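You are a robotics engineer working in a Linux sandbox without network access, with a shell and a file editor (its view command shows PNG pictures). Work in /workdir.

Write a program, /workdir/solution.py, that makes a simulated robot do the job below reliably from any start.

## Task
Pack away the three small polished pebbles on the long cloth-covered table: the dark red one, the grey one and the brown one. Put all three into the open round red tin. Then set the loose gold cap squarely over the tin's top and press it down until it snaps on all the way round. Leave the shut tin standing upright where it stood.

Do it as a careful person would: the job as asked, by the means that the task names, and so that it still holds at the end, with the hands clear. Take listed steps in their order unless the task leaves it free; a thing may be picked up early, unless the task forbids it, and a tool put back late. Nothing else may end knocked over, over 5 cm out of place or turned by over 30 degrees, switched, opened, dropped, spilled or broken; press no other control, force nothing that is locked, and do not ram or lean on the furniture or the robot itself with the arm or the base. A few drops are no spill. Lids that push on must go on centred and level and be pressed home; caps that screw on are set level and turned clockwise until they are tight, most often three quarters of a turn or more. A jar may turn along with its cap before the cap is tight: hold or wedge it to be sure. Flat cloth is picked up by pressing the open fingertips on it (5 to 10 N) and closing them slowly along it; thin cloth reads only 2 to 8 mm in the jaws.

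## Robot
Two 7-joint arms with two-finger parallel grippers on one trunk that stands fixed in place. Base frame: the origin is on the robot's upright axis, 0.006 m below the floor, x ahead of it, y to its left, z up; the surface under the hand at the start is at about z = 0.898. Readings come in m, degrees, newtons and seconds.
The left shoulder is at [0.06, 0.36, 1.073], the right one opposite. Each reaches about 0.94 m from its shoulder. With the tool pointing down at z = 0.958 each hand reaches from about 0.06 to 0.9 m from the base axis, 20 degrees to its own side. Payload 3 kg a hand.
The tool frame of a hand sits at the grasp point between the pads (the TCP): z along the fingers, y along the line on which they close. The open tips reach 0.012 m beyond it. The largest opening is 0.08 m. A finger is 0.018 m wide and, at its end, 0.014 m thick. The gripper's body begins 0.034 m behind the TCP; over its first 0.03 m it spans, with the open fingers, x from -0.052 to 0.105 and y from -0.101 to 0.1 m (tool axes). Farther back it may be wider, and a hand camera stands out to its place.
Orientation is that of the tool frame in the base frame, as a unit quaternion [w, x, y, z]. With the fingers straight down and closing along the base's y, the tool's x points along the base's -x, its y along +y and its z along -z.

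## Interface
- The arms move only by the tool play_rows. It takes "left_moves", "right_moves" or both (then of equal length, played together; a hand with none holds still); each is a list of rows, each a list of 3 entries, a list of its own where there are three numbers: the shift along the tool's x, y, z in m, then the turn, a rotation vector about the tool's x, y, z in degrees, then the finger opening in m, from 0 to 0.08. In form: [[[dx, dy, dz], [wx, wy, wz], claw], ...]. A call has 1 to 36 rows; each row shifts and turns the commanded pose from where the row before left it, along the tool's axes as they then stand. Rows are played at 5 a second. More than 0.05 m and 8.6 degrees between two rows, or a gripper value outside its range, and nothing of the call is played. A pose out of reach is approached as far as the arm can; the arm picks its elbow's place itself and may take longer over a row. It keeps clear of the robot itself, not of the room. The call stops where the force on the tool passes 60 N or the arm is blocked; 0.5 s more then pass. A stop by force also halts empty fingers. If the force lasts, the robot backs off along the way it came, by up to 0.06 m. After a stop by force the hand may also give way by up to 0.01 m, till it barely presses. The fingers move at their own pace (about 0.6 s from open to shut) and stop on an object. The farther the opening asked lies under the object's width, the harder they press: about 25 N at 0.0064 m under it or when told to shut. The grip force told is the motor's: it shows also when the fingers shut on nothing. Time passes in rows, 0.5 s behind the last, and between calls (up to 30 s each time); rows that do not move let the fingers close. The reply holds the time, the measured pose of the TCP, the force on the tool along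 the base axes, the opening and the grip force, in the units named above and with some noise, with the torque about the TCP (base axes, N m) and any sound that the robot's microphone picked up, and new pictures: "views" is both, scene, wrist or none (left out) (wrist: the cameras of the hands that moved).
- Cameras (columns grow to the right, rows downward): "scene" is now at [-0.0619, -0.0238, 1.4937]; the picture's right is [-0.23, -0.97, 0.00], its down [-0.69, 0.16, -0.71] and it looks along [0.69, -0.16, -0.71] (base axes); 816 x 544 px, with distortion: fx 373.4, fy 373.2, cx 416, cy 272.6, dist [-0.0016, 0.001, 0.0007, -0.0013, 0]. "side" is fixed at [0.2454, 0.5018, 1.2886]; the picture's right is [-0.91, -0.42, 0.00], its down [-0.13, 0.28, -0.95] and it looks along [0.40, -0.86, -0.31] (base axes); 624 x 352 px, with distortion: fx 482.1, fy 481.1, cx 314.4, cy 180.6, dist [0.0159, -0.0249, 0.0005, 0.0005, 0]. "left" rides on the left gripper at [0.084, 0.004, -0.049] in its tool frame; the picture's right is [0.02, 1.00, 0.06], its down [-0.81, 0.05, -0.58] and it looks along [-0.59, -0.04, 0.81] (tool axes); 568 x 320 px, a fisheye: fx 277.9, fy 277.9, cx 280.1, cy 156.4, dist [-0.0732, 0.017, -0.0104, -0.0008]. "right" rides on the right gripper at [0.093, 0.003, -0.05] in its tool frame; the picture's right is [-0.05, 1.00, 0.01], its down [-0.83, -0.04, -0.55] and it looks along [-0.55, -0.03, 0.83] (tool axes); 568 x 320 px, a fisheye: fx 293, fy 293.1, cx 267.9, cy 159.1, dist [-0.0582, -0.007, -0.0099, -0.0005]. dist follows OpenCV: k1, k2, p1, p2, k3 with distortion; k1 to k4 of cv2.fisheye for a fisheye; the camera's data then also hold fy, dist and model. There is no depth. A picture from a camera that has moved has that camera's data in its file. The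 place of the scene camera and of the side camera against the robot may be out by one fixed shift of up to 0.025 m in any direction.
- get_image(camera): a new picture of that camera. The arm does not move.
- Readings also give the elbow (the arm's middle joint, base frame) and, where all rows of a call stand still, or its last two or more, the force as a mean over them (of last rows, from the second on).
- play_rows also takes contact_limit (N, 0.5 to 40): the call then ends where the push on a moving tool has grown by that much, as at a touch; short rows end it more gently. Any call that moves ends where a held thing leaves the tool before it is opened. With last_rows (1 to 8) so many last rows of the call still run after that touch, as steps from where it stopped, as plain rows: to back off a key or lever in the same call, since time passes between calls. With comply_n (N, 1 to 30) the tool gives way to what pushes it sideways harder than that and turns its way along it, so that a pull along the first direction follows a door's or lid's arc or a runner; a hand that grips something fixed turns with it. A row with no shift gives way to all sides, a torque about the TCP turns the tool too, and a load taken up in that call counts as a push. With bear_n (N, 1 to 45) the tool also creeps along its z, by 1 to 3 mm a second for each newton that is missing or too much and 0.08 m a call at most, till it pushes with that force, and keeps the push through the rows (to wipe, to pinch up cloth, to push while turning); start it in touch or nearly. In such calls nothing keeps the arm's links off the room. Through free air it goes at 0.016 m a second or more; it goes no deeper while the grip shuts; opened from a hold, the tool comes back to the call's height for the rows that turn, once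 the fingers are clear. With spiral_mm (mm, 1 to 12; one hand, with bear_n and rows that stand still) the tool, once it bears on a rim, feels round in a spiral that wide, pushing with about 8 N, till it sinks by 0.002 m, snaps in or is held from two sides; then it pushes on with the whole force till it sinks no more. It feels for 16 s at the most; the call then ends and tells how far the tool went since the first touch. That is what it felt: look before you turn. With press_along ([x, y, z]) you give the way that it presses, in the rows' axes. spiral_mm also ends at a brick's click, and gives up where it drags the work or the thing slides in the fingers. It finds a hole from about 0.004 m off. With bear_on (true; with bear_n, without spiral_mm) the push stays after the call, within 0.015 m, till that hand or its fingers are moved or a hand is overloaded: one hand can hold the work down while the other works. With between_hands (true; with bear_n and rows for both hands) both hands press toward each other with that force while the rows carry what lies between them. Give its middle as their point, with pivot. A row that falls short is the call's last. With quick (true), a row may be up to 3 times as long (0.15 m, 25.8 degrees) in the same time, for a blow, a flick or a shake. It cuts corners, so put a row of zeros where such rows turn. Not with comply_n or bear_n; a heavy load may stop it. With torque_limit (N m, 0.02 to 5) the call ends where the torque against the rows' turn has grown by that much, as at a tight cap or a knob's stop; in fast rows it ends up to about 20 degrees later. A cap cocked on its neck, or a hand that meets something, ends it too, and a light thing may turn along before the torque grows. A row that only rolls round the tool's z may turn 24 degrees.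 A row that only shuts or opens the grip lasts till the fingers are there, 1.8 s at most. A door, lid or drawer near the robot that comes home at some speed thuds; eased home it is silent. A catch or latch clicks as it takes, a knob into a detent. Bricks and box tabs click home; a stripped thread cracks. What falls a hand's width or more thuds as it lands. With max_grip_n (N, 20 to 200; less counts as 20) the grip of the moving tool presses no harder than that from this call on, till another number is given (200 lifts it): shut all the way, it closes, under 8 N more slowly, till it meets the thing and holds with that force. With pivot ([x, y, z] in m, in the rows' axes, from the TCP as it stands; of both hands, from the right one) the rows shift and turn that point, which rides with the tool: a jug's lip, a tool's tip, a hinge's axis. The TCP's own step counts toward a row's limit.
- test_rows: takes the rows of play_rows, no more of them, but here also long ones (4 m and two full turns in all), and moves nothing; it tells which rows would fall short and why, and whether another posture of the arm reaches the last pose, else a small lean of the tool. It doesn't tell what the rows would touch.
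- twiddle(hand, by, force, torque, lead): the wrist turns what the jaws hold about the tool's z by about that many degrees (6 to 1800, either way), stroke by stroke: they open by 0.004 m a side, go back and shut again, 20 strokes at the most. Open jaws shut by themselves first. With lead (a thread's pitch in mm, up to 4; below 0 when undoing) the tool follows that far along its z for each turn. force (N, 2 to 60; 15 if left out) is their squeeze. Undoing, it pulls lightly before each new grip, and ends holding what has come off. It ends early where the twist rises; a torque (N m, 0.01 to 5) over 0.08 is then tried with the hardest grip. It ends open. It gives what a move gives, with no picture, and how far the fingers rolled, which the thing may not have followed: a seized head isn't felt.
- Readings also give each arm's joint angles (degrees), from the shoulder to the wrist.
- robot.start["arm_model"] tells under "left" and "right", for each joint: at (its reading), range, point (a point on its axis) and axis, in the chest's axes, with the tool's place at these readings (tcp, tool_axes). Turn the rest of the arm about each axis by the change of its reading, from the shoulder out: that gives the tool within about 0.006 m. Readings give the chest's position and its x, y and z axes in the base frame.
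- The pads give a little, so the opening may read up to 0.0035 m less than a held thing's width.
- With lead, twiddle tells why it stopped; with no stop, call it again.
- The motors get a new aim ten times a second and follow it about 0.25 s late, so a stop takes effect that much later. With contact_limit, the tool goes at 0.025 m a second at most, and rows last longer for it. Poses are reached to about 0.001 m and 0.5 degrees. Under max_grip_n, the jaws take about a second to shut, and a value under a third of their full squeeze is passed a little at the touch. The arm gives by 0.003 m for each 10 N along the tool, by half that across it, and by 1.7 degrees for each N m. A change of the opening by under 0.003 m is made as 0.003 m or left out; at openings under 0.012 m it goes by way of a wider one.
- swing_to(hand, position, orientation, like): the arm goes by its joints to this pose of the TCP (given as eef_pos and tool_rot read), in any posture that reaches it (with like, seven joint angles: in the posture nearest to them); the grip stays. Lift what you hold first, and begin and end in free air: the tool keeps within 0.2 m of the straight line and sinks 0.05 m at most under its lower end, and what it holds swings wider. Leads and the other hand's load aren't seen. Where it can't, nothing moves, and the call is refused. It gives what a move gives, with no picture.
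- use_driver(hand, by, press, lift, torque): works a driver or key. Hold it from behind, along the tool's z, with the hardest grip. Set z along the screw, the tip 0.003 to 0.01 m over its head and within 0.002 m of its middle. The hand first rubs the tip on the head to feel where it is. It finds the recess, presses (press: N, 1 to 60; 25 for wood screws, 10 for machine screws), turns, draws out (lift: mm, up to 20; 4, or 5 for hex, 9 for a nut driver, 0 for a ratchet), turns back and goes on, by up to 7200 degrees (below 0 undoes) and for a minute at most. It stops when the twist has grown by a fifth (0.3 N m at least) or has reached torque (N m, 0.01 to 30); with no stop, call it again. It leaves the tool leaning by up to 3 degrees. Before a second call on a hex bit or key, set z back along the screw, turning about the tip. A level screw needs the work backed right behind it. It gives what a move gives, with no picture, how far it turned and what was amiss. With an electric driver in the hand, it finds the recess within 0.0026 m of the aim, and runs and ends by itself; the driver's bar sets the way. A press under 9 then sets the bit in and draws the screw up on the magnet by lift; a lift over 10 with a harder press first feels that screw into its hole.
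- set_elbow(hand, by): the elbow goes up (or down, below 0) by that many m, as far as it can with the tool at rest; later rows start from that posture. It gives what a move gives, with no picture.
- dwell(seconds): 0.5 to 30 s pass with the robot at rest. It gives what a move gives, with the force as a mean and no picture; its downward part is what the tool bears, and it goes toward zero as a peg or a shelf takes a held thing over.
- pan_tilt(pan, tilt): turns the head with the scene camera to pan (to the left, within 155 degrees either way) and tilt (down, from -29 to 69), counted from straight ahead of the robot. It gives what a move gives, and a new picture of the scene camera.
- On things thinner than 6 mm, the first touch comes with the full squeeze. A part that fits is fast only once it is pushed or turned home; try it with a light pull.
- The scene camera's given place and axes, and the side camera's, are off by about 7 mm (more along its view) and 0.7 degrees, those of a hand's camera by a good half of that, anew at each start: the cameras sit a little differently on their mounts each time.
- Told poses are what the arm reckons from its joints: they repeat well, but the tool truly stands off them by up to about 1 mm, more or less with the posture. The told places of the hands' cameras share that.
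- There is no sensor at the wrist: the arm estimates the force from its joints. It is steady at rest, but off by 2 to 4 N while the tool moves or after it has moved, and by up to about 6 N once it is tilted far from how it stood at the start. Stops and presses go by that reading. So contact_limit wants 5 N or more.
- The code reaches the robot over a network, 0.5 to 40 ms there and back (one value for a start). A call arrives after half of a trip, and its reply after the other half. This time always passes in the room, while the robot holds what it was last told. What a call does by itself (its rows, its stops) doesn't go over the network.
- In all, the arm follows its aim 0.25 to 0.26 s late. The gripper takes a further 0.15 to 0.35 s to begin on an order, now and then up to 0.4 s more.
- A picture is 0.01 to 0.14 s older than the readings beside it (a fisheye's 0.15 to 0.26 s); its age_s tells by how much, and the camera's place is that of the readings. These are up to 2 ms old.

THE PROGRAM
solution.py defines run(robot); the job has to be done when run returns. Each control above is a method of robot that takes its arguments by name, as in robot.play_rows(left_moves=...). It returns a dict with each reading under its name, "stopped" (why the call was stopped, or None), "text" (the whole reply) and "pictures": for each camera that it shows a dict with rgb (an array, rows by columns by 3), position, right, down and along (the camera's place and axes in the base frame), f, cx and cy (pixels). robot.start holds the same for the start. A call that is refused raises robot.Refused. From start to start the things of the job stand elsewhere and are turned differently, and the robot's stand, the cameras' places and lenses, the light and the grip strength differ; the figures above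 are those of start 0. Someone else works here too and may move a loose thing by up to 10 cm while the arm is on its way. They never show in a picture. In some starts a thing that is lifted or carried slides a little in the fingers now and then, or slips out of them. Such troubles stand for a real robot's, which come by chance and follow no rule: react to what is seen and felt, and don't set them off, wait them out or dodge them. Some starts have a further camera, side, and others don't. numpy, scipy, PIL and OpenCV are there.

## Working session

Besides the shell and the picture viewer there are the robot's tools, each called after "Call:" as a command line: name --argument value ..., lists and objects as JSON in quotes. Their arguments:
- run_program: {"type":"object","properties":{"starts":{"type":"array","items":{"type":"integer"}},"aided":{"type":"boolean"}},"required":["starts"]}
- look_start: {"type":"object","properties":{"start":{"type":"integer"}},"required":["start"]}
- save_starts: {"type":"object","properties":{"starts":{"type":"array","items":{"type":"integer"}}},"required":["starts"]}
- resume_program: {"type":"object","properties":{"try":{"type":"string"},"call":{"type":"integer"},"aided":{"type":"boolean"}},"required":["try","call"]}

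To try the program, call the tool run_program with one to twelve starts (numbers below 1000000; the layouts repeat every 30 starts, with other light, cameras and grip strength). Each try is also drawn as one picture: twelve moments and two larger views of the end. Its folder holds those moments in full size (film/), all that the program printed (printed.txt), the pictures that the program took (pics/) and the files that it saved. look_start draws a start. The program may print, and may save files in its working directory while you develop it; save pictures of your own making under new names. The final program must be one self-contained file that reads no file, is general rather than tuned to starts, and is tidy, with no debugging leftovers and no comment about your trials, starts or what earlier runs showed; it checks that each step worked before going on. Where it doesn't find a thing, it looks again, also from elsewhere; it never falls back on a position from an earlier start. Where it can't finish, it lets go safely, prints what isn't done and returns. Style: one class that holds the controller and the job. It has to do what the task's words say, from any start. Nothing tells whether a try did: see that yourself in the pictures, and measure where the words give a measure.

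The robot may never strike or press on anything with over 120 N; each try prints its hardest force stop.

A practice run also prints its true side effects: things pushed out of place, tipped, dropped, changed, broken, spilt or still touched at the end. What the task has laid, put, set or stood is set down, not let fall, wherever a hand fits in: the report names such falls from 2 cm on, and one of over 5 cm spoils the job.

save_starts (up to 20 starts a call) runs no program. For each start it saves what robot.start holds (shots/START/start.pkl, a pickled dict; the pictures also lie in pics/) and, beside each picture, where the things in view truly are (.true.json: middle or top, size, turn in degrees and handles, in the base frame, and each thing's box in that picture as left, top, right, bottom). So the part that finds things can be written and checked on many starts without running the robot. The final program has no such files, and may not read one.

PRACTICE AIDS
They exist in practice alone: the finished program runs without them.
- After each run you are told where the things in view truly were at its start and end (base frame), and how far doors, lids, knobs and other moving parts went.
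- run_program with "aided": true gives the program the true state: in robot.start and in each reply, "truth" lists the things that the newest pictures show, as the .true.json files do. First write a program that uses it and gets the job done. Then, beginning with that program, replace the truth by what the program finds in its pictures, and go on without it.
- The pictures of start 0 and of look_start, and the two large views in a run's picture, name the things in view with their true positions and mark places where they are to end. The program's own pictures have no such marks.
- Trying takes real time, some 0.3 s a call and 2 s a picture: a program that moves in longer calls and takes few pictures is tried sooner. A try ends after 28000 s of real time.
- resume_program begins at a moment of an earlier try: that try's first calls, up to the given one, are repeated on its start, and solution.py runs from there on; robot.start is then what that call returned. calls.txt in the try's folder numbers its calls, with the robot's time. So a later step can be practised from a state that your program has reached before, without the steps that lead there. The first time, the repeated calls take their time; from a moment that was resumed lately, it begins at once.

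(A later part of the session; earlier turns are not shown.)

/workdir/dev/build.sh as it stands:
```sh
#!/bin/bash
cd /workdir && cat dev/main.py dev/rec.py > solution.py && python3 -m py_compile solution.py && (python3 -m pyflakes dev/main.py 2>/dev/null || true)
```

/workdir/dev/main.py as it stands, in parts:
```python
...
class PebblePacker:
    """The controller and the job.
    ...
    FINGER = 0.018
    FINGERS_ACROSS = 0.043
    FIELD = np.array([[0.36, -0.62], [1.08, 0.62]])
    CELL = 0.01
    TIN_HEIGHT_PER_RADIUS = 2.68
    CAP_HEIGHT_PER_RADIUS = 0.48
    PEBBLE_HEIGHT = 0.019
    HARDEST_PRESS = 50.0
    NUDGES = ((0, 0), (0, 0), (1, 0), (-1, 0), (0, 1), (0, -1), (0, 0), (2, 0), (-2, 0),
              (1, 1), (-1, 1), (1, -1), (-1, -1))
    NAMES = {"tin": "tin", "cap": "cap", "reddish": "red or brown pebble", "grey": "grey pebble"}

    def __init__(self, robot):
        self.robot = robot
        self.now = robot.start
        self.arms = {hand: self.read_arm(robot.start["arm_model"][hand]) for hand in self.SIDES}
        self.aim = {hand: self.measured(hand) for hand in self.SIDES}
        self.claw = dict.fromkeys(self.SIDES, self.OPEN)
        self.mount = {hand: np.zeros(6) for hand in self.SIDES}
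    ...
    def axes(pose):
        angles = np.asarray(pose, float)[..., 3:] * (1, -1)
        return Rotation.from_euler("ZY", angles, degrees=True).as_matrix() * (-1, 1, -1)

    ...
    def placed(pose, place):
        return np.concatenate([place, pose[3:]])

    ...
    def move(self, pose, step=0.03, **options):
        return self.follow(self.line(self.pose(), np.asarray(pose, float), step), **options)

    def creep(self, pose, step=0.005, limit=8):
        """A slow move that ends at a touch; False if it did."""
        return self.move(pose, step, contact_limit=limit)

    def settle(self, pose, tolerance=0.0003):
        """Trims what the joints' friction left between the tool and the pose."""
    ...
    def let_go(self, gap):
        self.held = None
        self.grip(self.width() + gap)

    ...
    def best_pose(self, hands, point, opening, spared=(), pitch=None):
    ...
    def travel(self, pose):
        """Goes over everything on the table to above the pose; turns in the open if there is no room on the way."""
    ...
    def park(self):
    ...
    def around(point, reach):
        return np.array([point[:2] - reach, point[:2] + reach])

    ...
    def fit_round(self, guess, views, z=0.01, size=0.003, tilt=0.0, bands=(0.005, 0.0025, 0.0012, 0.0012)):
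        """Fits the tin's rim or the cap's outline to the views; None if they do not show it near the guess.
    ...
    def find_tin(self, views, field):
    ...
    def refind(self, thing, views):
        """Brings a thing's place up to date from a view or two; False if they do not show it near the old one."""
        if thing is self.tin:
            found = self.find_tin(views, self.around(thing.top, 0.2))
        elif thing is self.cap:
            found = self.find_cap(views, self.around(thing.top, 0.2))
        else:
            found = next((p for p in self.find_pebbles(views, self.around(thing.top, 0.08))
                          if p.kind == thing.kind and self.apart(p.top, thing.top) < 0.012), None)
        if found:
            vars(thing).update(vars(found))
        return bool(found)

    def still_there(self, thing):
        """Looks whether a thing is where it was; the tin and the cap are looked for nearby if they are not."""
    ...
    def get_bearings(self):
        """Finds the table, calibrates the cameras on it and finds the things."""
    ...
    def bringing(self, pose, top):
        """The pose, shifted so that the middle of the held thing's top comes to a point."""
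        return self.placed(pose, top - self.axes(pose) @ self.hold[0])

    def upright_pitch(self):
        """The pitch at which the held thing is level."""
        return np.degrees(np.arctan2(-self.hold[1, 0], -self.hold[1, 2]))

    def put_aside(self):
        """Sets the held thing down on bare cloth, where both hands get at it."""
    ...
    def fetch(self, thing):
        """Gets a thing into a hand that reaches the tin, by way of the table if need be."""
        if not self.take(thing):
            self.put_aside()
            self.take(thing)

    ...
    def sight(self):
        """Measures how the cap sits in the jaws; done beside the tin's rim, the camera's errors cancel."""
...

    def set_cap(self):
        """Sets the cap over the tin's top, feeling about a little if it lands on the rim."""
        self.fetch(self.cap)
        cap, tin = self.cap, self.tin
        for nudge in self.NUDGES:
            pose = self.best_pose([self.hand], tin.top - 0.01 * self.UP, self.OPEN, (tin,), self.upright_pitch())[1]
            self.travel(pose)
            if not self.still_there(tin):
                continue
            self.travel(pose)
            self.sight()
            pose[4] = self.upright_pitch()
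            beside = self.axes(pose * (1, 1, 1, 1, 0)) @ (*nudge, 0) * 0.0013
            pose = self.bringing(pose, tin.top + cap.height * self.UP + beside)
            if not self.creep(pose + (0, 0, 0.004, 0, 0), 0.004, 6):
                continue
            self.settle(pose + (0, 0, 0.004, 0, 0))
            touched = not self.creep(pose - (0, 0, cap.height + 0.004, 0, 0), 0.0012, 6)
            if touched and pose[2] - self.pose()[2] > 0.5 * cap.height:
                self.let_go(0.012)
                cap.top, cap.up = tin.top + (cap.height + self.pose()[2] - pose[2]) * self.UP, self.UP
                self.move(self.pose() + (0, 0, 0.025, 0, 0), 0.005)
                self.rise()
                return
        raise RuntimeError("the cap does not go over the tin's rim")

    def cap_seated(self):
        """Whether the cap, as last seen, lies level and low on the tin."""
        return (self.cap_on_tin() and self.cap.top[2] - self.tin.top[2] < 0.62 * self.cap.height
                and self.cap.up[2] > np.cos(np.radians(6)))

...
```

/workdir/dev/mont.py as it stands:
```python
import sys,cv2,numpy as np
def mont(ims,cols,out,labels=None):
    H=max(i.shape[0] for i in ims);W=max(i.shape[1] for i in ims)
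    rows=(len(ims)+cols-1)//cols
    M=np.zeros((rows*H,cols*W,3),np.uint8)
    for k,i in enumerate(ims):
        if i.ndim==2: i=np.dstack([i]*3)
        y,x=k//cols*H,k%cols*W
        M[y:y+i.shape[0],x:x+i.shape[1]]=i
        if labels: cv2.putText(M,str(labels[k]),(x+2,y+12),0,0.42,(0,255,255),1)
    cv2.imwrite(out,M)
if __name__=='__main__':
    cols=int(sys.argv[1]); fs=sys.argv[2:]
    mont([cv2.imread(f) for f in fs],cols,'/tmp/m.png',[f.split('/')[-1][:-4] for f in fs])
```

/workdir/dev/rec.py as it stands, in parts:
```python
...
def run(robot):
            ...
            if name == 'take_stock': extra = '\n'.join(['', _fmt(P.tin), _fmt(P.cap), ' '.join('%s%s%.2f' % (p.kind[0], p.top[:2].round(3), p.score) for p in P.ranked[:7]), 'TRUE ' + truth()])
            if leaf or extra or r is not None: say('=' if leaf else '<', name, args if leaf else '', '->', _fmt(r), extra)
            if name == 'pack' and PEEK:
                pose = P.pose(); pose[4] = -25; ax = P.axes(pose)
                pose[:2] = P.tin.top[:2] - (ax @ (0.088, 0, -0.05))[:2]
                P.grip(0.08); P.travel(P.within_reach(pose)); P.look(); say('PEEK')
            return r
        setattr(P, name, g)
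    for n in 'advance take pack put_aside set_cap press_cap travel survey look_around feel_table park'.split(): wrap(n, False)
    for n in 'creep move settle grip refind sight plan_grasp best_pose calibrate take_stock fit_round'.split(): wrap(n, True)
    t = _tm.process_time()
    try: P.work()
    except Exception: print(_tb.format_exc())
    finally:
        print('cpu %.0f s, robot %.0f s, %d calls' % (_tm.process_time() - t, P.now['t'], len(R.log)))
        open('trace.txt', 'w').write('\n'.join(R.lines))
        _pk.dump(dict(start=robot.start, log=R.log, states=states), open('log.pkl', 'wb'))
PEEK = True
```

View /workdir/runs/008_start0/film.png

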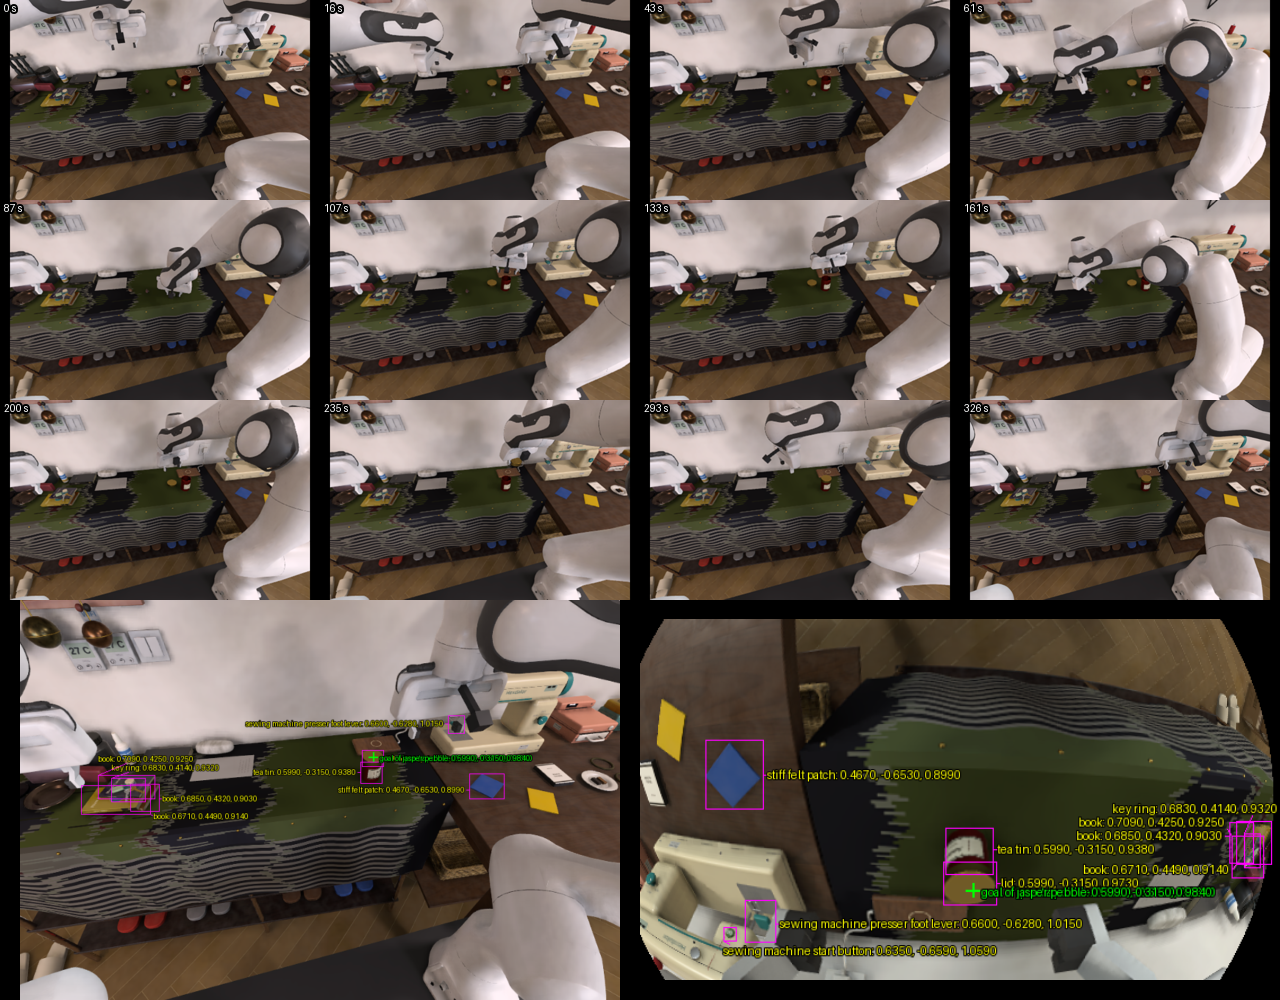

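```bash
cd /workdir; grep -A5 -m2 'take_stock' runs/008_start0/trace.txt | cut -c1-250; sed -n '/> set_cap/,/> advance 1/p' runs/008_start0/trace.txt | sed -E 's/(garn|jasp|quar)\[[^]]*\] ?//g; s/  +/ /g' | cut -c1-210
```

```text
  31   42.6  = take_stock [view,view,view,view] -> None 
<tin [ 0.6011 -0.3153  0.9787] r30.51 h80.9 up[0. 0.] (139, 139, 0.18) >
<cap [ 0.6638 -0.2445  0.9141] r31.94 h15.5 up[-0.032  0.019] (214, 214, 0.16) >
r[ 0.622 -0.07 ]1.23 r[0.658 0.032]1.06 g[ 0.551 -0.226]1.05 g[0.709 0.471]0.42 r[0.602 0.455]0.37 g[0.736 0.446]0.36 g[0.827 0.239]0.36
TRUE garn[ 0.621 -0.072  0.918] tea [ 0.601 -0.315  0.978] quar[ 0.551 -0.223  0.923] jasp[0.657 0.031 0.923] lid[ 0.663 -0.244  0.913]
  31   42.6  > feel_table 
--
  35   61.4  = take_stock [view,view,view,view] -> None 
<tin [ 0.6011 -0.3154  0.9784] r30.53 h80.8 up[0. 0.] (142, 142, 0.19) >
<cap [ 0.6638 -0.2446  0.9139] r31.98 h15.4 up[-0.032  0.015] (214, 214, 0.14) >
r[ 0.622 -0.07 ]1.23 r[0.658 0.032]1.06 g[ 0.551 -0.226]1.05 g[0.709 0.471]0.42 r[0.602 0.455]0.37 g[0.735 0.446]0.36 g[0.827 0.239]0.36
TRUE garn[ 0.621 -0.072  0.918] tea [ 0.601 -0.315  0.978] quar[ 0.551 -0.223  0.923] jasp[0.657 0.031 0.923] lid[ 0.663 -0.244  0.913]
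  35   61.4  > pack <grey [ 0.5509 -0.2257  0.9166] r12.93 h19.0 up[0. 0.]  1.05>
 121 192.0 > set_cap 
 121 192.0 > take <cap [ 0.6638 -0.2446 0.9139] r31.98 h15.4 up[-0.032 0.015] (214, 214, 0.14) >
 121 192.0 = plan_grasp <cap [ 0.6638 -0.2446 0.9139] r31.98 h15.4 up[-0.032 0.015] (214, 214, 0.14) > -> [right,[ 0.6638 -0.2446 0.913 192.6536 0. ],0.08,True] 
 122 192.9 = grip 0.08 -> None at [ 0.6396 -0.2725 1.0286] F[ 0.3 -1. -1.5] w0.0800 
 122 192.9 > travel [ 0.6638 -0.2446 0.913 192.6536 0. ]
 124 198.3 = fit_round <cap [ 0.6648 -0.2436 0.913 ] r31.98 h15.4 up[0. 0.] > [view] 0.005 0.0003 0.1 -> <cap [ 0.6642 -0.2444 0.9134] r31.98 h15.4 up[-0.014 -0.007] (47, 47, 0.14) > 
 124 198.3 = refind <cap [ 0.6638 -0.2446 0.9139] r31.98 h15.4 up[-0.032 0.015] (214, 214, 0.14) > [view] -> True <cap [ 0.6642 -0.2444 0.9134] r31.98 h15.4 up[-0.014 -0.007] (47, 47, 0.14) > TRUE tea [ 0.6 -0.
 124 198.3 > travel [ 0.6642 -0.2444 0.913 192.6536 0. ]
 126 200.4 = grip 0.08 -> None at [ 0.6631 -0.2438 1.0288] F[-0.7 -0.2 -1.2] w0.0800 
 127 204.5 = move [ 0.6642 -0.2444 0.948 192.6536 0. ] 0.005 -> True at [ 0.6635 -0.2438 0.9492] F[ 0.1 0.2 -0.1] w0.0800 
 127 204.5 = creep [ 0.6642 -0.2444 0.948 192.6536 0. ] -> True at [ 0.6635 -0.2438 0.9492] F[ 0.1 0.2 -0.1] w0.0800 
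 128 204.5 = fit_round <cap [ 0.6682 -0.2434 0.913 ] r31.98 h15.4 up[0. 0.] > [view] 0.005 0.0003 0.1 -> <cap [ 0.6635 -0.2448 0.9133] r31.97 h15.4 up[-0.003 0.002] (53, 54, 0.16) > 
 128 204.5 = refind <cap [ 0.6642 -0.2444 0.9134] r31.98 h15.4 up[-0.014 -0.007] (47, 47, 0.14) > [view] -> True <cap [ 0.6635 -0.2448 0.9133] r31.97 h15.4 up[-0.003 0.002] (53, 54, 0.16) > TRUE tea [ 0.6 -0.31
 129 206.1 = move [ 0.6635 -0.2448 0.9375 192.6536 0. ] 0.005 -> True at [ 0.6625 -0.2445 0.9386] F[-1.1 0.6 1.4] w0.0800 
 129 206.1 = creep [ 0.6635 -0.2448 0.9375 192.6536 0. ] -> True at [ 0.6625 -0.2445 0.9386] F[-1.1 0.6 1.4] w0.0800 
 130 207.2 = move [ 0.6635 -0.2448 0.9375 192.6536 0. ] -> True at [ 0.6633 -0.2445 0.9377] F[-2.4 0.3 0.9] w0.0800 
 130 207.2 = settle [ 0.6635 -0.2448 0.9375 192.6536 0. ] 0.0005 -> None at [ 0.6633 -0.2445 0.9377] F[-2.4 0.3 0.9] w0.0800 
 131 209.9 = move [ 0.6635 -0.2448 0.913 192.6536 0. ] 0.003 -> True at [ 0.6633 -0.2449 0.9137] F[-0.3 0.1 0.6] w0.0800 
 131 209.9 = creep [ 0.6635 -0.2448 0.913 192.6536 0. ] 0.003 6 -> True at [ 0.6633 -0.2449 0.9137] F[-0.3 0.1 0.6] w0.0800 
 133 212.7 = grip 0 -> None at [ 0.6633 -0.2449 0.9137] F[-0.2 0.1 0.5] w0.0640 
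 134 214.6 = move [ 0.6635 -0.2448 0.948 192.6536 0. ] 0.008 -> True at [ 0.6633 -0.2443 0.9482] F[-0.1 -0.1 -1.9] w0.0640 
 135 216.3 = move [ 0.6635 -0.2448 1.0279 192.6536 -0. ] 0.02 -> True at [ 0.6632 -0.2445 1.0283] F[-0.4 0.2 -0.9] w0.0640 
 135 216.3 < take -> True 
 135 216.3 = best_pose [right] [ 0.6005 -0.3154 0.9679] 0.08 [<tin [ 0.6005 -0.3154 0.9779] r30.04 h80.3 up[0. 0.] (72, 72, 0.15) >] 0.14661242448693787 -> [right,[ 0.6005 -0.3154 0.9799 192.6206 0.1466]] 
 135 216.3 > travel [ 0.6005 -0.3154 0.9799 192.6206 0.1466]
 137 218.1 = fit_round <tin [ 0.6225 -0.3114 0.9779] r30.04 h80.3 up[0. 0.] > [view] 0.001 0.0003 -> None 
 137 218.1 = refind <tin [ 0.6005 -0.3154 0.9779] r30.04 h80.3 up[0. 0.] (72, 72, 0.15) > [view] -> False <tin [ 0.6005 -0.3154 0.9779] r30.04 h80.3 up[0. 0.] (72, 72, 0.15) > TRUE tea [ 0.6 -0.315 0.978] lid[ 
 137 218.1 > look_around [ 0.6005 -0.3154 0.9779]
 137 218.1 > travel [ 0.6193 -0.3112 1.1276 192.6206 -15. ]
 139 219.8 > travel [ 0.5439 -0.3281 1.1276 192.6206 -15. ]
 141 221.4 < look_around -> [view,view] 
 141 221.4 = fit_round <tin [ 0.6015 -0.3144 0.9779] r30.04 h80.3 up[0. 0.] > [view,view] 0.001 0.0003 -> <tin [ 0.6005 -0.3157 0.9777] r30.19 h80.7 up[0. 0.] (123, 123, 0.08) > 
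 141 221.4 = refind <tin [ 0.6005 -0.3154 0.9779] r30.04 h80.3 up[0. 0.] (72, 72, 0.15) > [view,view] -> True <tin [ 0.6005 -0.3157 0.9777] r30.19 h80.1 up[0. 0.] (123, 123, 0.08) > TRUE tea [ 0.6 -0.315 0.978]
 141 221.4 > travel [ 0.6005 -0.3154 0.9799 192.6206 0.1466]
 143 223.2 = fit_round <cap [ 0.6008 -0.3149 1.0276] r31.97 h15.4 up[-0.003 0.003] (53, 54, 0.16) > [view] 0.002 0.0001 0.05 [0.01,0.005,0.0025,0.0012] -> <cap [ 0.6001 -0.3153 1.0273] r31.97 h15.4 up[ 0.003 -0
 143 223.2 = sight -> None [-0.0006 0.0003 0.0007 0.0001 0.0141 -0.9999] TRUE tea [ 0.6 -0.315 0.978] lid[ 0.6 -0.314 1.028]
 144 225.7 = move [ 0.6009 -0.3152 0.9978 192.6206 -0.0082] 0.004 -> True at [ 0.6014 -0.3152 0.9987] F[-0.4 -0.5 1.1] w0.0640 
 144 225.7 = creep [ 0.6009 -0.3152 0.9978 192.6206 -0.0082] 0.004 6 -> True at [ 0.6014 -0.3152 0.9987] F[-0.4 -0.5 1.1] w0.0640 
 145 226.9 = move [ 0.6009 -0.3152 0.9978 192.6206 -0.0082] -> True at [ 0.6007 -0.3151 0.9981] F[-1. -1.3 -1.1] w0.0640 
 145 226.9 = settle [ 0.6009 -0.3152 0.9978 192.6206 -0.0082] -> None at [ 0.6007 -0.3151 0.9981] F[-1. -1.3 -1.1] w0.0640 
 146 229.3 = move [ 0.6009 -0.3152 0.9743 192.6206 -0.0082] 0.0012 -> False at [ 0.6012 -0.3151 0.9893] F[-0.3 0.1 1.5] w0.0637 stopped in row 10 (right hand): the force on the tool change 
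 146 229.3 = creep [ 0.6009 -0.3152 0.9743 192.6206 -0.0082] 0.0012 6 -> False at [ 0.6012 -0.3151 0.9893] F[-0.3 0.1 1.5] w0.0637 stopped in row 10 (right hand): the force on the tool change 
 146 229.3 = best_pose [right] [ 0.6005 -0.3157 0.9677] 0.08 [<tin [ 0.6005 -0.3157 0.9777] r30.19 h80.1 up[0. 0.] (123, 123, 0.08) >] -0.008241625578779716 -> [right,[ 0.6005 -0.3157 0.9797 192.5995 -0.0082]] 
 146 229.3 > travel [ 0.6005 -0.3157 0.9797 192.5995 -0.0082]
 147 230.6 = move [ 0.6012 -0.3151 1.0277 192.4019 0.0248] 0.02 -> True at [ 0.6008 -0.3149 1.0281] F[ 0.2 0.2 -1.5] w0.0637 
 149 231.8 = fit_round <tin [ 0.6255 -0.3147 0.9777] r30.19 h80.1 up[0. 0.] > [view] 0.001 0.0003 -> None 
 149 231.8 = refind <tin [ 0.6005 -0.3157 0.9777] r30.19 h80.1 up[0. 0.] (123, 123, 0.08) > [view] -> False <tin [ 0.6005 -0.3157 0.9777] r30.19 h80.1 up[0. 0.] (123, 123, 0.08) > TRUE tea [ 0.599 -0.315 0.978]
 149 231.8 > look_around [ 0.6005 -0.3157 0.9777]
 149 231.8 > travel [ 0.6193 -0.3114 1.1276 192.5995 -15. ]
 151 233.5 > travel [ 0.5439 -0.3283 1.1276 192.5995 -15. ]
 153 235.1 < look_around -> [view,view] 
 153 235.1 = fit_round <tin [ 0.6015 -0.3147 0.9777] r30.19 h80.1 up[0. 0.] > [view,view] 0.001 0.0003 -> <tin [ 0.5991 -0.3158 0.9773] r30.23 h80.2 up[0. 0.] (119, 119, 0.19) > 
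 153 235.1 = refind <tin [ 0.6005 -0.3157 0.9777] r30.19 h80.1 up[0. 0.] (123, 123, 0.08) > [view,view] -> True <tin [ 0.5991 -0.3158 0.9773] r30.23 h79.7 up[0. 0.] (119, 119, 0.19) > TRUE tea [ 0.599 -0.315 0.
 153 235.1 > travel [ 0.6005 -0.3157 0.9797 192.5995 -0.0082]
 155 236.8 = fit_round <cap [ 0.5996 -0.3156 1.027 ] r31.97 h15.4 up[ 0.003 -0.016] (53, 54, 0.16) > [view] 0.002 0.0001 0.05 [0.01,0.005,0.0025,0.0012] -> <cap [ 0.6014 -0.3151 1.0276] r31.97 h15.4 up[0.158 0.
 155 236.8 = sight -> None [ 0.0013 0.0002 0.0001 0.1579 0.017 -0.9873] TRUE tea [ 0.599 -0.315 0.978] lid[ 0.6 -0.314 1.035]
 156 239.5 = move [ 0.5978 -0.3159 0.9966 192.5995 -9.0861] 0.004 -> True at [ 0.5974 -0.3162 0.9968] F[-0.4 -0.8 0.2] w0.0637 
 156 239.5 = creep [ 0.5978 -0.3159 0.9966 192.5995 -9.0861] 0.004 6 -> True at [ 0.5974 -0.3162 0.9968] F[-0.4 -0.8 0.2] w0.0637 
 157 240.6 = move [ 0.5978 -0.3159 0.9966 192.5995 -9.0861] -> True at [ 0.5974 -0.3162 0.9968] F[-0.5 -0.9 0.2] w0.0637 
 158 241.7 = move [ 0.5978 -0.3159 0.9966 192.5995 -9.0861] -> True at [ 0.5974 -0.3153 0.9967] F[-0.9 -1.1 -0.3] w0.0637 
 159 242.8 = move [ 0.5978 -0.3159 0.9966 192.5995 -9.0861] -> True at [ 0.5984 -0.3155 0.9963] F[-1.8 -0.9 -0.7] w0.0637 
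 160 243.9 = move [ 0.5978 -0.3159 0.9966 192.5995 -9.0861] -> True at [ 0.5982 -0.3162 0.9965] F[-1.7 -0.1 -0.1] w0.0637 
 160 243.9 = settle [ 0.5978 -0.3159 0.9966 192.5995 -9.0861] -> None at [ 0.5982 -0.3162 0.9965] F[-1.7 -0.1 -0.1] w0.0637 
 161 247.3 = move [ 0.5978 -0.3159 0.9732 192.5995 -9.0861] 0.0012 -> False at [ 0.598 -0.3163 0.983 ] F[-0.5 -0.1 2.3] w0.0637 stopped in row 14 (right hand): the force on the tool change 
 161 247.3 = creep [ 0.5978 -0.3159 0.9732 192.5995 -9.0861] 0.0012 6 -> False at [ 0.598 -0.3163 0.983 ] F[-0.5 -0.1 2.3] w0.0637 stopped in row 14 (right hand): the force on the tool change 
 162 248.6 = grip 0.0757 -> None at [ 0.598 -0.3163 0.983 ] F[-0.4 -0.2 1.7] w0.0758 
 163 250.7 = move [ 0.598 -0.3163 1.008 192.5406 -9.0185] 0.005 -> True at [ 0.5975 -0.3164 1.0074] F[ 0.9 0. -0.8] w0.0758 
 164 251.8 = move [ 0.598 -0.3163 1.0273 192.5406 -9.0185] 0.02 -> True at [ 0.5976 -0.3167 1.0276] F[-0.9 -0.2 -1.9] w0.0758 
 164 251.8 > press_cap 
 164 251.8 = best_pose {'left': 1, 'right': -1} [ 0.5991 -0.3158 0.9831] 0 [<tin [ 0.5991 -0.3158 0.9773] r30.23 h79.7 up[0. 0.] (119, 119, 0.19) >,<cap [ 0.5991 -0.3158 0.9831] r31.97 h15.4 up[0. 0.] (53, 54, 
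 164 251.8 > travel [ 0.5991 -0.3158 0.9951 192.5954 0. ]
 166 254.3 = grip 0.08 -> None at [ 0.599 -0.3159 1.0269] F[-1. -0.2 -1.4] w0.0797 
 167 254.3 = fit_round <cap [ 0.6051 -0.3158 0.985 ] r31.97 h15.4 up[0. 0.] > [view] 0.005 0.0003 0.1 -> <cap [ 0.5996 -0.316 0.982 ] r31.92 h15.4 up[ 0.005 -0.008] (53, 56, 0.18) > 
 167 254.3 = refind <cap [ 0.5991 -0.3158 0.9831] r31.97 h15.4 up[0. 0.] (53, 54, 0.16) > [view] -> True <cap [ 0.5996 -0.316 0.982 ] r31.92 h15.4 up[ 0.005 -0.008] (53, 56, 0.18) > TRUE tea [ 0.599 -0.315 0.97
 167 254.3 > travel [ 0.5996 -0.316 0.994 192.5954 0. ]
 169 257.2 = grip 0 -> None at [ 0.599 -0.3159 1.0269] F[-0.9 -0.2 -1.4] w0.0000 
 170 259.3 = move [ 0.5996 -0.316 1. 192.5954 0. ] 0.005 -> True at [ 0.5998 -0.3162 0.9999] F[0.7 0.2 1.4] w0.0000 
 170 259.3 = creep [ 0.5996 -0.316 1. 192.5954 0. ] -> True at [ 0.5998 -0.3162 0.9999] F[0.7 0.2 1.4] w0.0000 
 171 261.2 = move [ 0.5996 -0.316 0.984 192.5954 0. ] 0.0012 -> False at [ 0.5996 -0.3165 0.9942] F[-0.4 0.1 2.3] w0.0000 stopped in row 7 (right hand): the force on the tool changed 
 171 261.2 = creep [ 0.5996 -0.316 0.984 192.5954 0. ] 0.0012 6 -> False at [ 0.5996 -0.3165 0.9942] F[-0.4 0.1 2.3] w0.0000 stopped in row 7 (right hand): the force on the tool changed 
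 173 263.7 = move [ 0.5996 -0.3165 0.9917 192.6296 0.2404] 0.0015 -> True at [ 0.5997 -0.3164 0.9941] F[ 0.2 -0.2 7.4] w0.0000 
 174 265.0 = move [ 0.5996 -0.3166 0.9892 192.6296 0.2404] 0.0015 -> True at [ 0.6 -0.3165 0.994 ] F[-2.5 -0.5 11.7] w0.0000 
 175 266.3 = move [ 0.5991 -0.3167 0.9867 192.6296 0.2404] 0.0015 -> True at [ 0.6 -0.3164 0.9939] F[-1.7 -0.7 15.1] w0.0000 
 176 267.6 = move [ 0.5986 -0.3169 0.9842 192.6296 0.2404] 0.0015 -> True at [ 0.6003 -0.3166 0.9937] F[-2.2 0.4 20.8] w0.0000 
 177 269.0 = move [ 0.598 -0.3168 0.9817 192.6296 0.2404] 0.0015 -> True at [ 0.6002 -0.3166 0.9936] F[-1.1 0. 24.2] w0.0000 
 178 270.3 = move [ 0.5976 -0.3168 0.9792 192.6296 0.2404] 0.0015 -> True at [ 0.6001 -0.3165 0.9935] F[-0.2 -0.4 29.4] w0.0000 
 179 271.6 = move [ 0.5974 -0.3169 0.9767 192.6296 0.2404] 0.0015 -> True at [ 0.6001 -0.3164 0.9934] F[-1. -0.4 33.3] w0.0000 
 180 272.9 = move [ 0.597 -0.3171 0.9742 192.6296 0.2404] 0.0015 -> True at [ 0.5999 -0.3164 0.9926] F[-2.2 -1.1 37.5] w0.0000 snap
 181 275.1 = move [ 0.5996 -0.3165 0.9942 192.6296 0.2404] 0.004 -> True at [ 0.5991 -0.3163 0.9931] F[ 0.8 -0.3 1.9] w0.0000 
 182 276.6 = move [ 0.5996 -0.3165 1.0142 192.6296 0.2404] 0.01 -> True at [ 0.5996 -0.3162 1.0133] F[ 1.2 0.1 -0.4] w0.0000 
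 182 276.6 < advance -> False 
 183 277.7 = move [ 0.5996 -0.3165 1.0273 192.6296 0.2404] 0.02 -> True at [ 0.5991 -0.316 1.0263] F[ 1.2 -0.6 -2.1] w0.0000 
 183 277.7 > advance 1
```

```bash
cd /workdir && cat > dev/pics.py <<'EOF'
import sys,pickle,cv2; sys.path.insert(0,'/workdir/dev')
from mont import mont
import glob
D=pickle.load(open(glob.glob('/workdir/runs/%s/log.pkl'%sys.argv[1])[0],'rb'))
ims=[];lab=[]
for n in map(int,sys.argv[3:]):
    k=n-1
    while not D['log'][k][2].get('pictures'): k-=1
    for c,p in D['log'][k][2]['pictures'].items(): ims.append(p['rgb'][...,::-1]); lab.append('%d %s'%(k+1,c))
mont(ims,int(sys.argv[2]),'/tmp/m.png',lab)
EOF
cat > dev/tr.sh <<'EOF'
#!/bin/bash
# tr.sh RUN FROM TO
awk -v a=$2 -v b=$3 '$1>=a && $1<=b' /workdir/runs/$1/trace.txt | sed -E 's/  +/ /g; s/\[ /[/g; s/stopped in row [0-9]+ \([a-z]+ hand\)://' | cut -c1-${4:-200}
EOF
chmod +x dev/tr.sh; grep -E 'PEEK|fit_round <tin' runs/008_start0/trace.txt | sed -E 's/  +/ /g; s/fit_round.*->//' | cut -c1-150; python3 dev/pics.py 008_start0 3 $(grep PEEK runs/008_start0/trace.txt | awk '{print $1}') 128 137 143 155 167 52
```

```text
 31 42.6 =  <tin [ 0.6011 -0.3153 0.9787] r30.51 h81.8 up[0. 0.] (139, 139, 0.18) > 
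 35 61.4 =  <tin [ 0.6011 -0.3154 0.9784] r30.53 h81.8 up[0. 0.] (142, 142, 0.19) > 
 52 95.8 =  <tin [ 0.6013 -0.3157 0.9772] r30.15 h79.8 up[0. 0.] (72, 72, 0.16) > 
 55 99.7 =  <tin [ 0.6015 -0.3161 0.9774] r30.18 h79.7 up[0. 0.] (38, 38, 0.28) > 
 62 108.3 PEEK
 78 133.4 =  None 
 82 136.8 =  <tin [ 0.6006 -0.3159 0.9782] r30.15 h79.6 up[0. 0.] (144, 144, 0.2) > 
 85 141.5 =  <tin [ 0.6011 -0.3157 0.9776] r30.02 h80.3 up[0. 0.] (36, 36, 0.21) > 
 92 150.1 PEEK
 111 179.5 =  <tin [ 0.6005 -0.3154 0.9779] r30.04 h80.3 up[0. 0.] (72, 72, 0.15) > 
 114 183.4 =  <tin [ 0.6001 -0.3153 0.978 ] r30.04 h80.3 up[0. 0.] (36, 36, 0.23) > 
 121 192.0 PEEK
 137 218.1 =  None 
 141 221.4 =  <tin [ 0.6005 -0.3157 0.9777] r30.19 h80.7 up[0. 0.] (123, 123, 0.08) > 
 149 231.8 =  None 
 153 235.1 =  <tin [ 0.5991 -0.3158 0.9773] r30.23 h80.2 up[0. 0.] (119, 119, 0.19) > 
```

View /tmp/m.png

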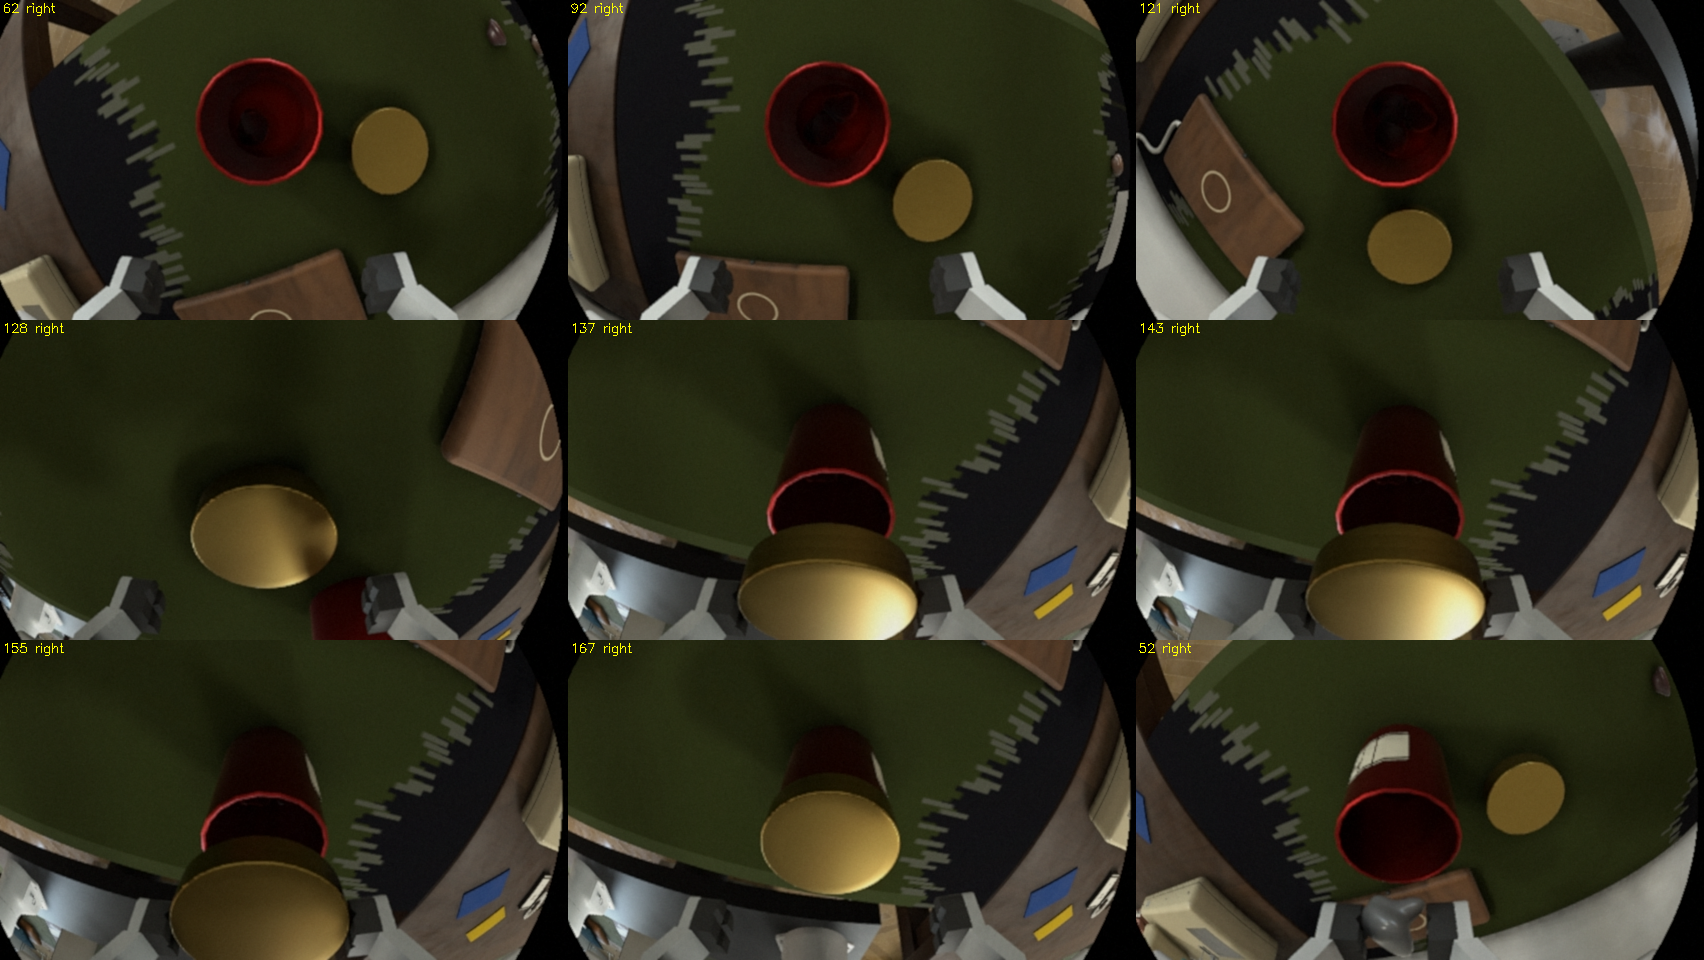

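```bash
cd /workdir && python3 - <<'EOF'
s=open('dev/main.py').read()
def rep(a,b):
    global s
    assert s.count(a)==1,a
    s=s.replace(a,b)
rep('''            found = self.find_tin(views, self.around(thing.top, 0.2))
''','''            found = self.fit_round(thing, views, 0.001, 0.0003) or self.find_tin(views, self.around(thing.top, 0.2))
''')
a=s.index('    def set_cap(self'); b=s.index('    def cap_seated')
s=s[:a]+'''    def slip_over(self, level):
        """From above, brings the cap over the rim, on which it would stand at the level pose; True if it sinks on.

        One edge dips beside the rim first and is drawn against it, which centres the two; then the cap is levelled.
        """
        cap = self.cap
        side = -self.axes(level * (1, 1, 1, 1, 0))[:, 0]
        edge = self.hold[0] + (cap.radius * side - cap.height * self.UP) @ self.axes(level)

        def dipped(tilt, beside, depth):
            pose = level - (0, 0, 0, 0, tilt)
            shift = (self.axes(level) - self.axes(pose)) @ edge + beside * side - depth * self.UP
            return self.placed(pose, level[:3] + shift)

        depth = 0.1 * cap.radius
        if not self.creep(dipped(12, 0.004, -0.004), 0.004, 6):
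            return False
        self.settle(dipped(12, 0.004, -0.004), 0.0005)
        for stage in ((12, 0.004, depth), (12, -0.003, depth), (6, -0.003, depth), (0, -0.003, depth), (0, 0, 1.5 * depth)):
            if not self.creep(dipped(*stage), 0.001, 6):
                return False
        touched = not self.creep(dipped(0, 0, cap.height + 0.003), 0.001, 6)
        return touched and level[2] - self.pose()[2] > 0.5 * cap.height

    def set_cap(self):
        self.fetch(self.cap)
        cap, tin = self.cap, self.tin
        for _ in range(4):
            pose = self.best_pose([self.hand], tin.top - 0.01 * self.UP, self.OPEN, (tin,), self.upright_pitch())[1]
            self.travel(pose)
            if not self.still_there(tin):
                continue
            self.travel(pose)
            self.sight()
            pose[4] = self.upright_pitch()
            if self.slip_over(self.bringing(pose, tin.top + cap.height * self.UP)):
                cap.top, cap.up = self.pose()[:3] + self.axes(pose) @ self.hold[0], self.UP
                self.let_go(0.012)
                self.move(self.pose() + (0, 0, 0.025, 0, 0), 0.005)
                return
        raise RuntimeError("the cap does not go over the tin's rim")

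'''+s[b:]
rep('''    NUDGES = ((0, 0), (0, 0), (1, 0), (-1, 0), (0, 1), (0, -1), (0, 0), (2, 0), (-2, 0),
              (1, 1), (-1, 1), (1, -1), (-1, -1))
''','')
open('dev/main.py','w').write(s)
r=open('dev/rec.py').read().replace("set_cap press_cap","set_cap slip_over press_cap").replace("PEEK = True","PEEK = False")
open('dev/rec.py','w').write(r)
EOF
cat > dev/hooktest.py <<'EOF'

def _work(self):
    self.get_bearings()
    self.fetch(self.cap)
    cap, tin = self.cap, self.tin
    for e in [(0,0),(1.5,0),(-1.5,0),(0,1.5),(0,-1.5),(1.5,1.5),(-1.5,-1.5),(3,0),(-3,0),(0,2.5),(0,-2.5),(0,0)]:
        pose = self.best_pose([self.hand], tin.top - 0.01 * self.UP, self.OPEN, (tin,), self.upright_pitch())[1]
        self.travel(pose); self.still_there(tin); self.travel(pose); self.sight()
        pose[4] = self.upright_pitch()
        level = self.bringing(pose, tin.top + cap.height * self.UP + self.axes(pose * (1, 1, 1, 1, 0)) @ (*e, 0) * 0.001)
        ok = self.slip_over(level)
        print(e, ok, 'depth/h %.2f' % ((level[2] - self.pose()[2]) / cap.height), 'pitch %.1f' % pose[4], 'tin', tin.top, self.snapped)
        if self.snapped: break
        self.move(self.pose() + (0, 0, 0.02, 0, 0), 0.002)
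    self.let_go(0.012) if self.snapped else self.put_aside()
    self.park()
PebblePacker.work = _work
EOF
dev/build.sh; cat dev/hooktest.py >> solution.py
```

```text
(no output)
```

Call:
run_program --starts '[0,1]' --aided true

```text
start 0: the program ran to its end; ended at 370 s after 215 calls; force stops 0; side effects: none; picture: runs/009_start0/film.png
truly, at the start (base frame, m): garnet pebble middle [0.621, -0.072, 0.907], turned -171.0 degrees; tea tin middle [0.601, -0.315, 0.938], turned -38.0 degrees; quartz pebble middle [0.551, -0.223, 0.906], turned -46.0 degrees; jasper pebble middle [0.657, 0.031, 0.906], turned 35.0 degrees; sewing machine start button middle [0.635, -0.659, 1.059], slid to -0.0 (shut 0.0, open 0.003); sewing machine presser foot lever middle [0.66, -0.628, 1.015], slid to 0.0 (shut 0.0, open 0.014); stiff felt patch middle [0.467, -0.653, 0.899], turned 31.0 degrees; sewing machine needle bar middle [0.667, -0.664, 1.016], slid to 0.0 (shut 0.0, open 0.019); letter middle [0.769, 0.151, 0.898], its own corners [[0.699, 0.059, 0.898], [0.816, 0.045, 0.898], [0.839, 0.243, 0.898], [0.721, 0.257, 0.898]], 100% lying open; lid middle [0.663, -0.244, 0.905], turned -9.0 degrees; wall switch craft lamp rocker middle [0.911, 0.25, 1.24], turned to 5.0 degrees (shut -5.0, open 5.0); wall switch living lamp rocker middle [0.913, 0.28, 1.24], turned to 5.0 degrees (shut -5.0, open 5.0)
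truly, at the end (base frame, m): garnet pebble middle [0.621, -0.072, 0.907], turned -171.0 degrees; tea tin middle [0.606, -0.311, 0.938], turned -32.0 degrees; quartz pebble middle [0.551, -0.223, 0.906], turned -46.0 degrees; jasper pebble middle [0.657, 0.031, 0.906], turned 35.0 degrees; key ring middle [0.683, 0.414, 0.932], turned 19.0 degrees; book middle [0.671, 0.449, 0.914], turned -9.0 degrees; lid middle [0.559, 0.072, 0.905], turned -14.0 degrees; book middle [0.685, 0.432, 0.903], turned -13.0 degrees; sewing machine start button middle [0.635, -0.659, 1.059], slid to -0.0 (shut 0.0, open 0.003); book middle [0.709, 0.425, 0.925], turned -16.0 degrees; sewing machine presser foot lever middle [0.66, -0.628, 1.015], slid to 0.0 (shut 0.0, open 0.014); stiff felt patch middle [0.467, -0.653, 0.899], turned 31.0 degrees
truly, parts that move: sewing machine start button slides from 0 (shut) to 3 (open) mm: -0 at the start, -0 to -0 on the way, -0 at the end; sewing machine presser foot lever slides from 0 (shut) to 14 (open) mm: 0 at the start, 0 to 0 on the way, 0 at the end; sewing machine needle bar slides from 0 (shut) to 19 (open) mm: 0 at the start, 0 to 0 on the way, 0 at the end; wall switch craft lamp rocker turns from -5 (shut) to 5 (open) degrees: 5 at the start, 5 to 5 on the way, 5 at the end; wall switch living lamp rocker turns from -5 (shut) to 5 (open) degrees: 5 at the start, 5 to 5 on the way, 5 at the end; floor heating thermostat plus button slides from 0 (shut) to 3 (open) mm: -0 at the start, -0 to -0 on the way, -0 at the end; floor heating thermostat minus button slides from 0 (shut) to 3 (open) mm: -0 at the start, -0 to -0 on the way, -0 at the end; copper round bell turns from -14 (shut) to 14 (open) degrees: -0 at the start, -0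 to -0 on the way, -0 at the end
(0, 0) True depth/h 0.67 pitch 0.1 tin [ 0.6004 -0.3161  0.9772] False
(1.5, 0) True depth/h 0.64 pitch 0.1 tin [ 0.5994 -0.3162  0.9772] False
(-1.5, 0) True depth/h 0.63 pitch 0.1 tin [ 0.6002 -0.3155  0.9771] False
(0, 1.5) True depth/h 0.64 pitch 0.5 tin [ 0.5987 -0.3157  0.9771] False
(0, -1.5) True depth/h 0.67 pitch 0.0 tin [ 0.598  -0.3164  0.9771] False
(1.5, 1.5) True depth/h 0.66 pitch 0.1 tin [ 0.5975 -0.3148  0.9771] False
(-1.5, -1.5) False depth/h 0.01 pitch 0.2 tin [ 0.5991 -0.316   0.9771] False
(3, 0) True depth/h 0.67 pitch 0.3 tin [ 0.6005 -0.3153  0.9771] False
(-3, 0) False depth/h 0.38 pitch 0.2 tin [ 0.6038 -0.3138  0.9771] False
(0, 2.5) False depth/h -0.02 pitch 2.1 tin [ 0.6007 -0.3142  0.9773] False
(0, -2.5) False depth/h 0.01 pitch 1.8 tin [ 0.6035 -0.3148  0.977 ] False
(0, 0) True depth/h 0.68 pitch 1.6 tin [ 0.6057 -0.3124  0.9772] False
cpu 17 s, robot 370 s, 215 calls

start 1: the program ran to its end; ended at 392 s after 226 calls; force stops 0; side effects: none; picture: runs/009_start1/film.png
truly, at the start (base frame, m): garnet pebble middle [0.612, -0.133, 1.012], turned 19.0 degrees; tea tin middle [0.689, 0.013, 1.05], turned 29.0 degrees; quartz pebble middle [0.452, -0.252, 1.011], turned -84.0 degrees; jasper pebble middle [0.53, 0.184, 1.012], turned -68.0 degrees; lid middle [0.68, -0.27, 1.012], turned -9.0 degrees; charging pad middle [0.764, -0.439, 1.01], turned -4.0 degrees; sewing machine presser foot lever middle [0.659, -0.702, 1.135], slid to 0.0 (shut 0.0, open 0.015); sewing machine start button middle [0.63, -0.737, 1.184], slid to -0.0 (shut 0.0, open 0.003); charging pad plug middle [0.868, -0.606, 1.141], turned -94.0 degrees; sewing machine needle bar middle [0.666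, -0.742, 1.136], slid to 0.0 (shut 0.0, open 0.021)
truly, at the end (base frame, m): garnet pebble middle [0.612, -0.133, 1.012], turned 19.0 degrees; tea tin middle [0.691, 0.011, 1.05], turned 20.0 degrees; quartz pebble middle [0.452, -0.252, 1.011], turned -84.0 degrees; jasper pebble middle [0.53, 0.184, 1.012], turned -68.0 degrees; book middle [0.631, 0.468, 1.024], turned 25.0 degrees; key ring middle [0.669, 0.443, 1.044], turned 53.0 degrees; lid middle [0.511, -0.059, 1.012], turned 28.0 degrees; book middle [0.655, 0.462, 1.009], turned 21.0 degrees; book middle [0.685, 0.471, 1.036], turned 18.0 degrees
truly, parts that move: sewing machine presser foot lever slides from 0 (shut) to 15 (open) mm: 0 at the start, 0 to 0 on the way, 0 at the end; sewing machine start button slides from 0 (shut) to 3 (open) mm: -0 at the start, -0 to -0 on the way, -0 at the end; sewing machine needle bar slides from 0 (shut) to 21 (open) mm: 0 at the start, 0 to 0 on the way, 0 at the end; copper round bell turns from -14 (shut) to 14 (open) degrees: -0 at the start, -0 to -0 on the way, -0 at the end; floor heating thermostat power button slides from 0 (shut) to 3 (open) mm: -0 at the start, -0 to -0 on the way, -0 at the end
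(0, 0) True depth/h 0.67 pitch -0.2 tin [0.6887 0.0136 1.0963] False
(1.5, 0) True depth/h 0.67 pitch -0.4 tin [0.689  0.0139 1.0965] False
(-1.5, 0) True depth/h 0.65 pitch -0.8 tin [0.6899 0.0127 1.0963] False
(0, 1.5) True depth/h 0.68 pitch -0.7 tin [0.6904 0.0119 1.0969] False
(0, -1.5) True depth/h 0.68 pitch -0.8 tin [0.6899 0.0111 1.097 ] False
(1.5, 1.5) True depth/h 0.68 pitch -0.5 tin [0.6902 0.0109 1.0967] False
(-1.5, -1.5) True depth/h 0.68 pitch -0.7 tin [0.6912 0.0103 1.0967] False
(3, 0) True depth/h 0.69 pitch -0.4 tin [0.6907 0.0103 1.0967] False
(-3, 0) True depth/h 0.66 pitch -0.4 tin [0.6919 0.0094 1.0966] False
(0, 2.5) False depth/h -0.04 pitch -0.2 tin [0.6906 0.011  1.0969] False
(0, -2.5) True depth/h 0.65 pitch -0.3 tin [0.6914 0.0109 1.0968] False
(0, 0) True depth/h 0.71 pitch -0.3 tin [0.6919 0.0128 1.0971] False
cpu 17 s, robot 392 s, 226 calls
```

```bash
cd /workdir && sed -i 's/12, 0.004, /12, 0.007, /g' dev/main.py && grep -n "0.007, " dev/main.py && dev/build.sh
```

```text
928:        if not self.creep(dipped(12, 0.007, -0.004), 0.004, 6):
930:        self.settle(dipped(12, 0.007, -0.004), 0.0005)
931:        for stage in ((12, 0.007, depth), (12, -0.003, depth), (6, -0.003, depth), (0, -0.003, depth), (0, 0, 1.5 * depth)):
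```

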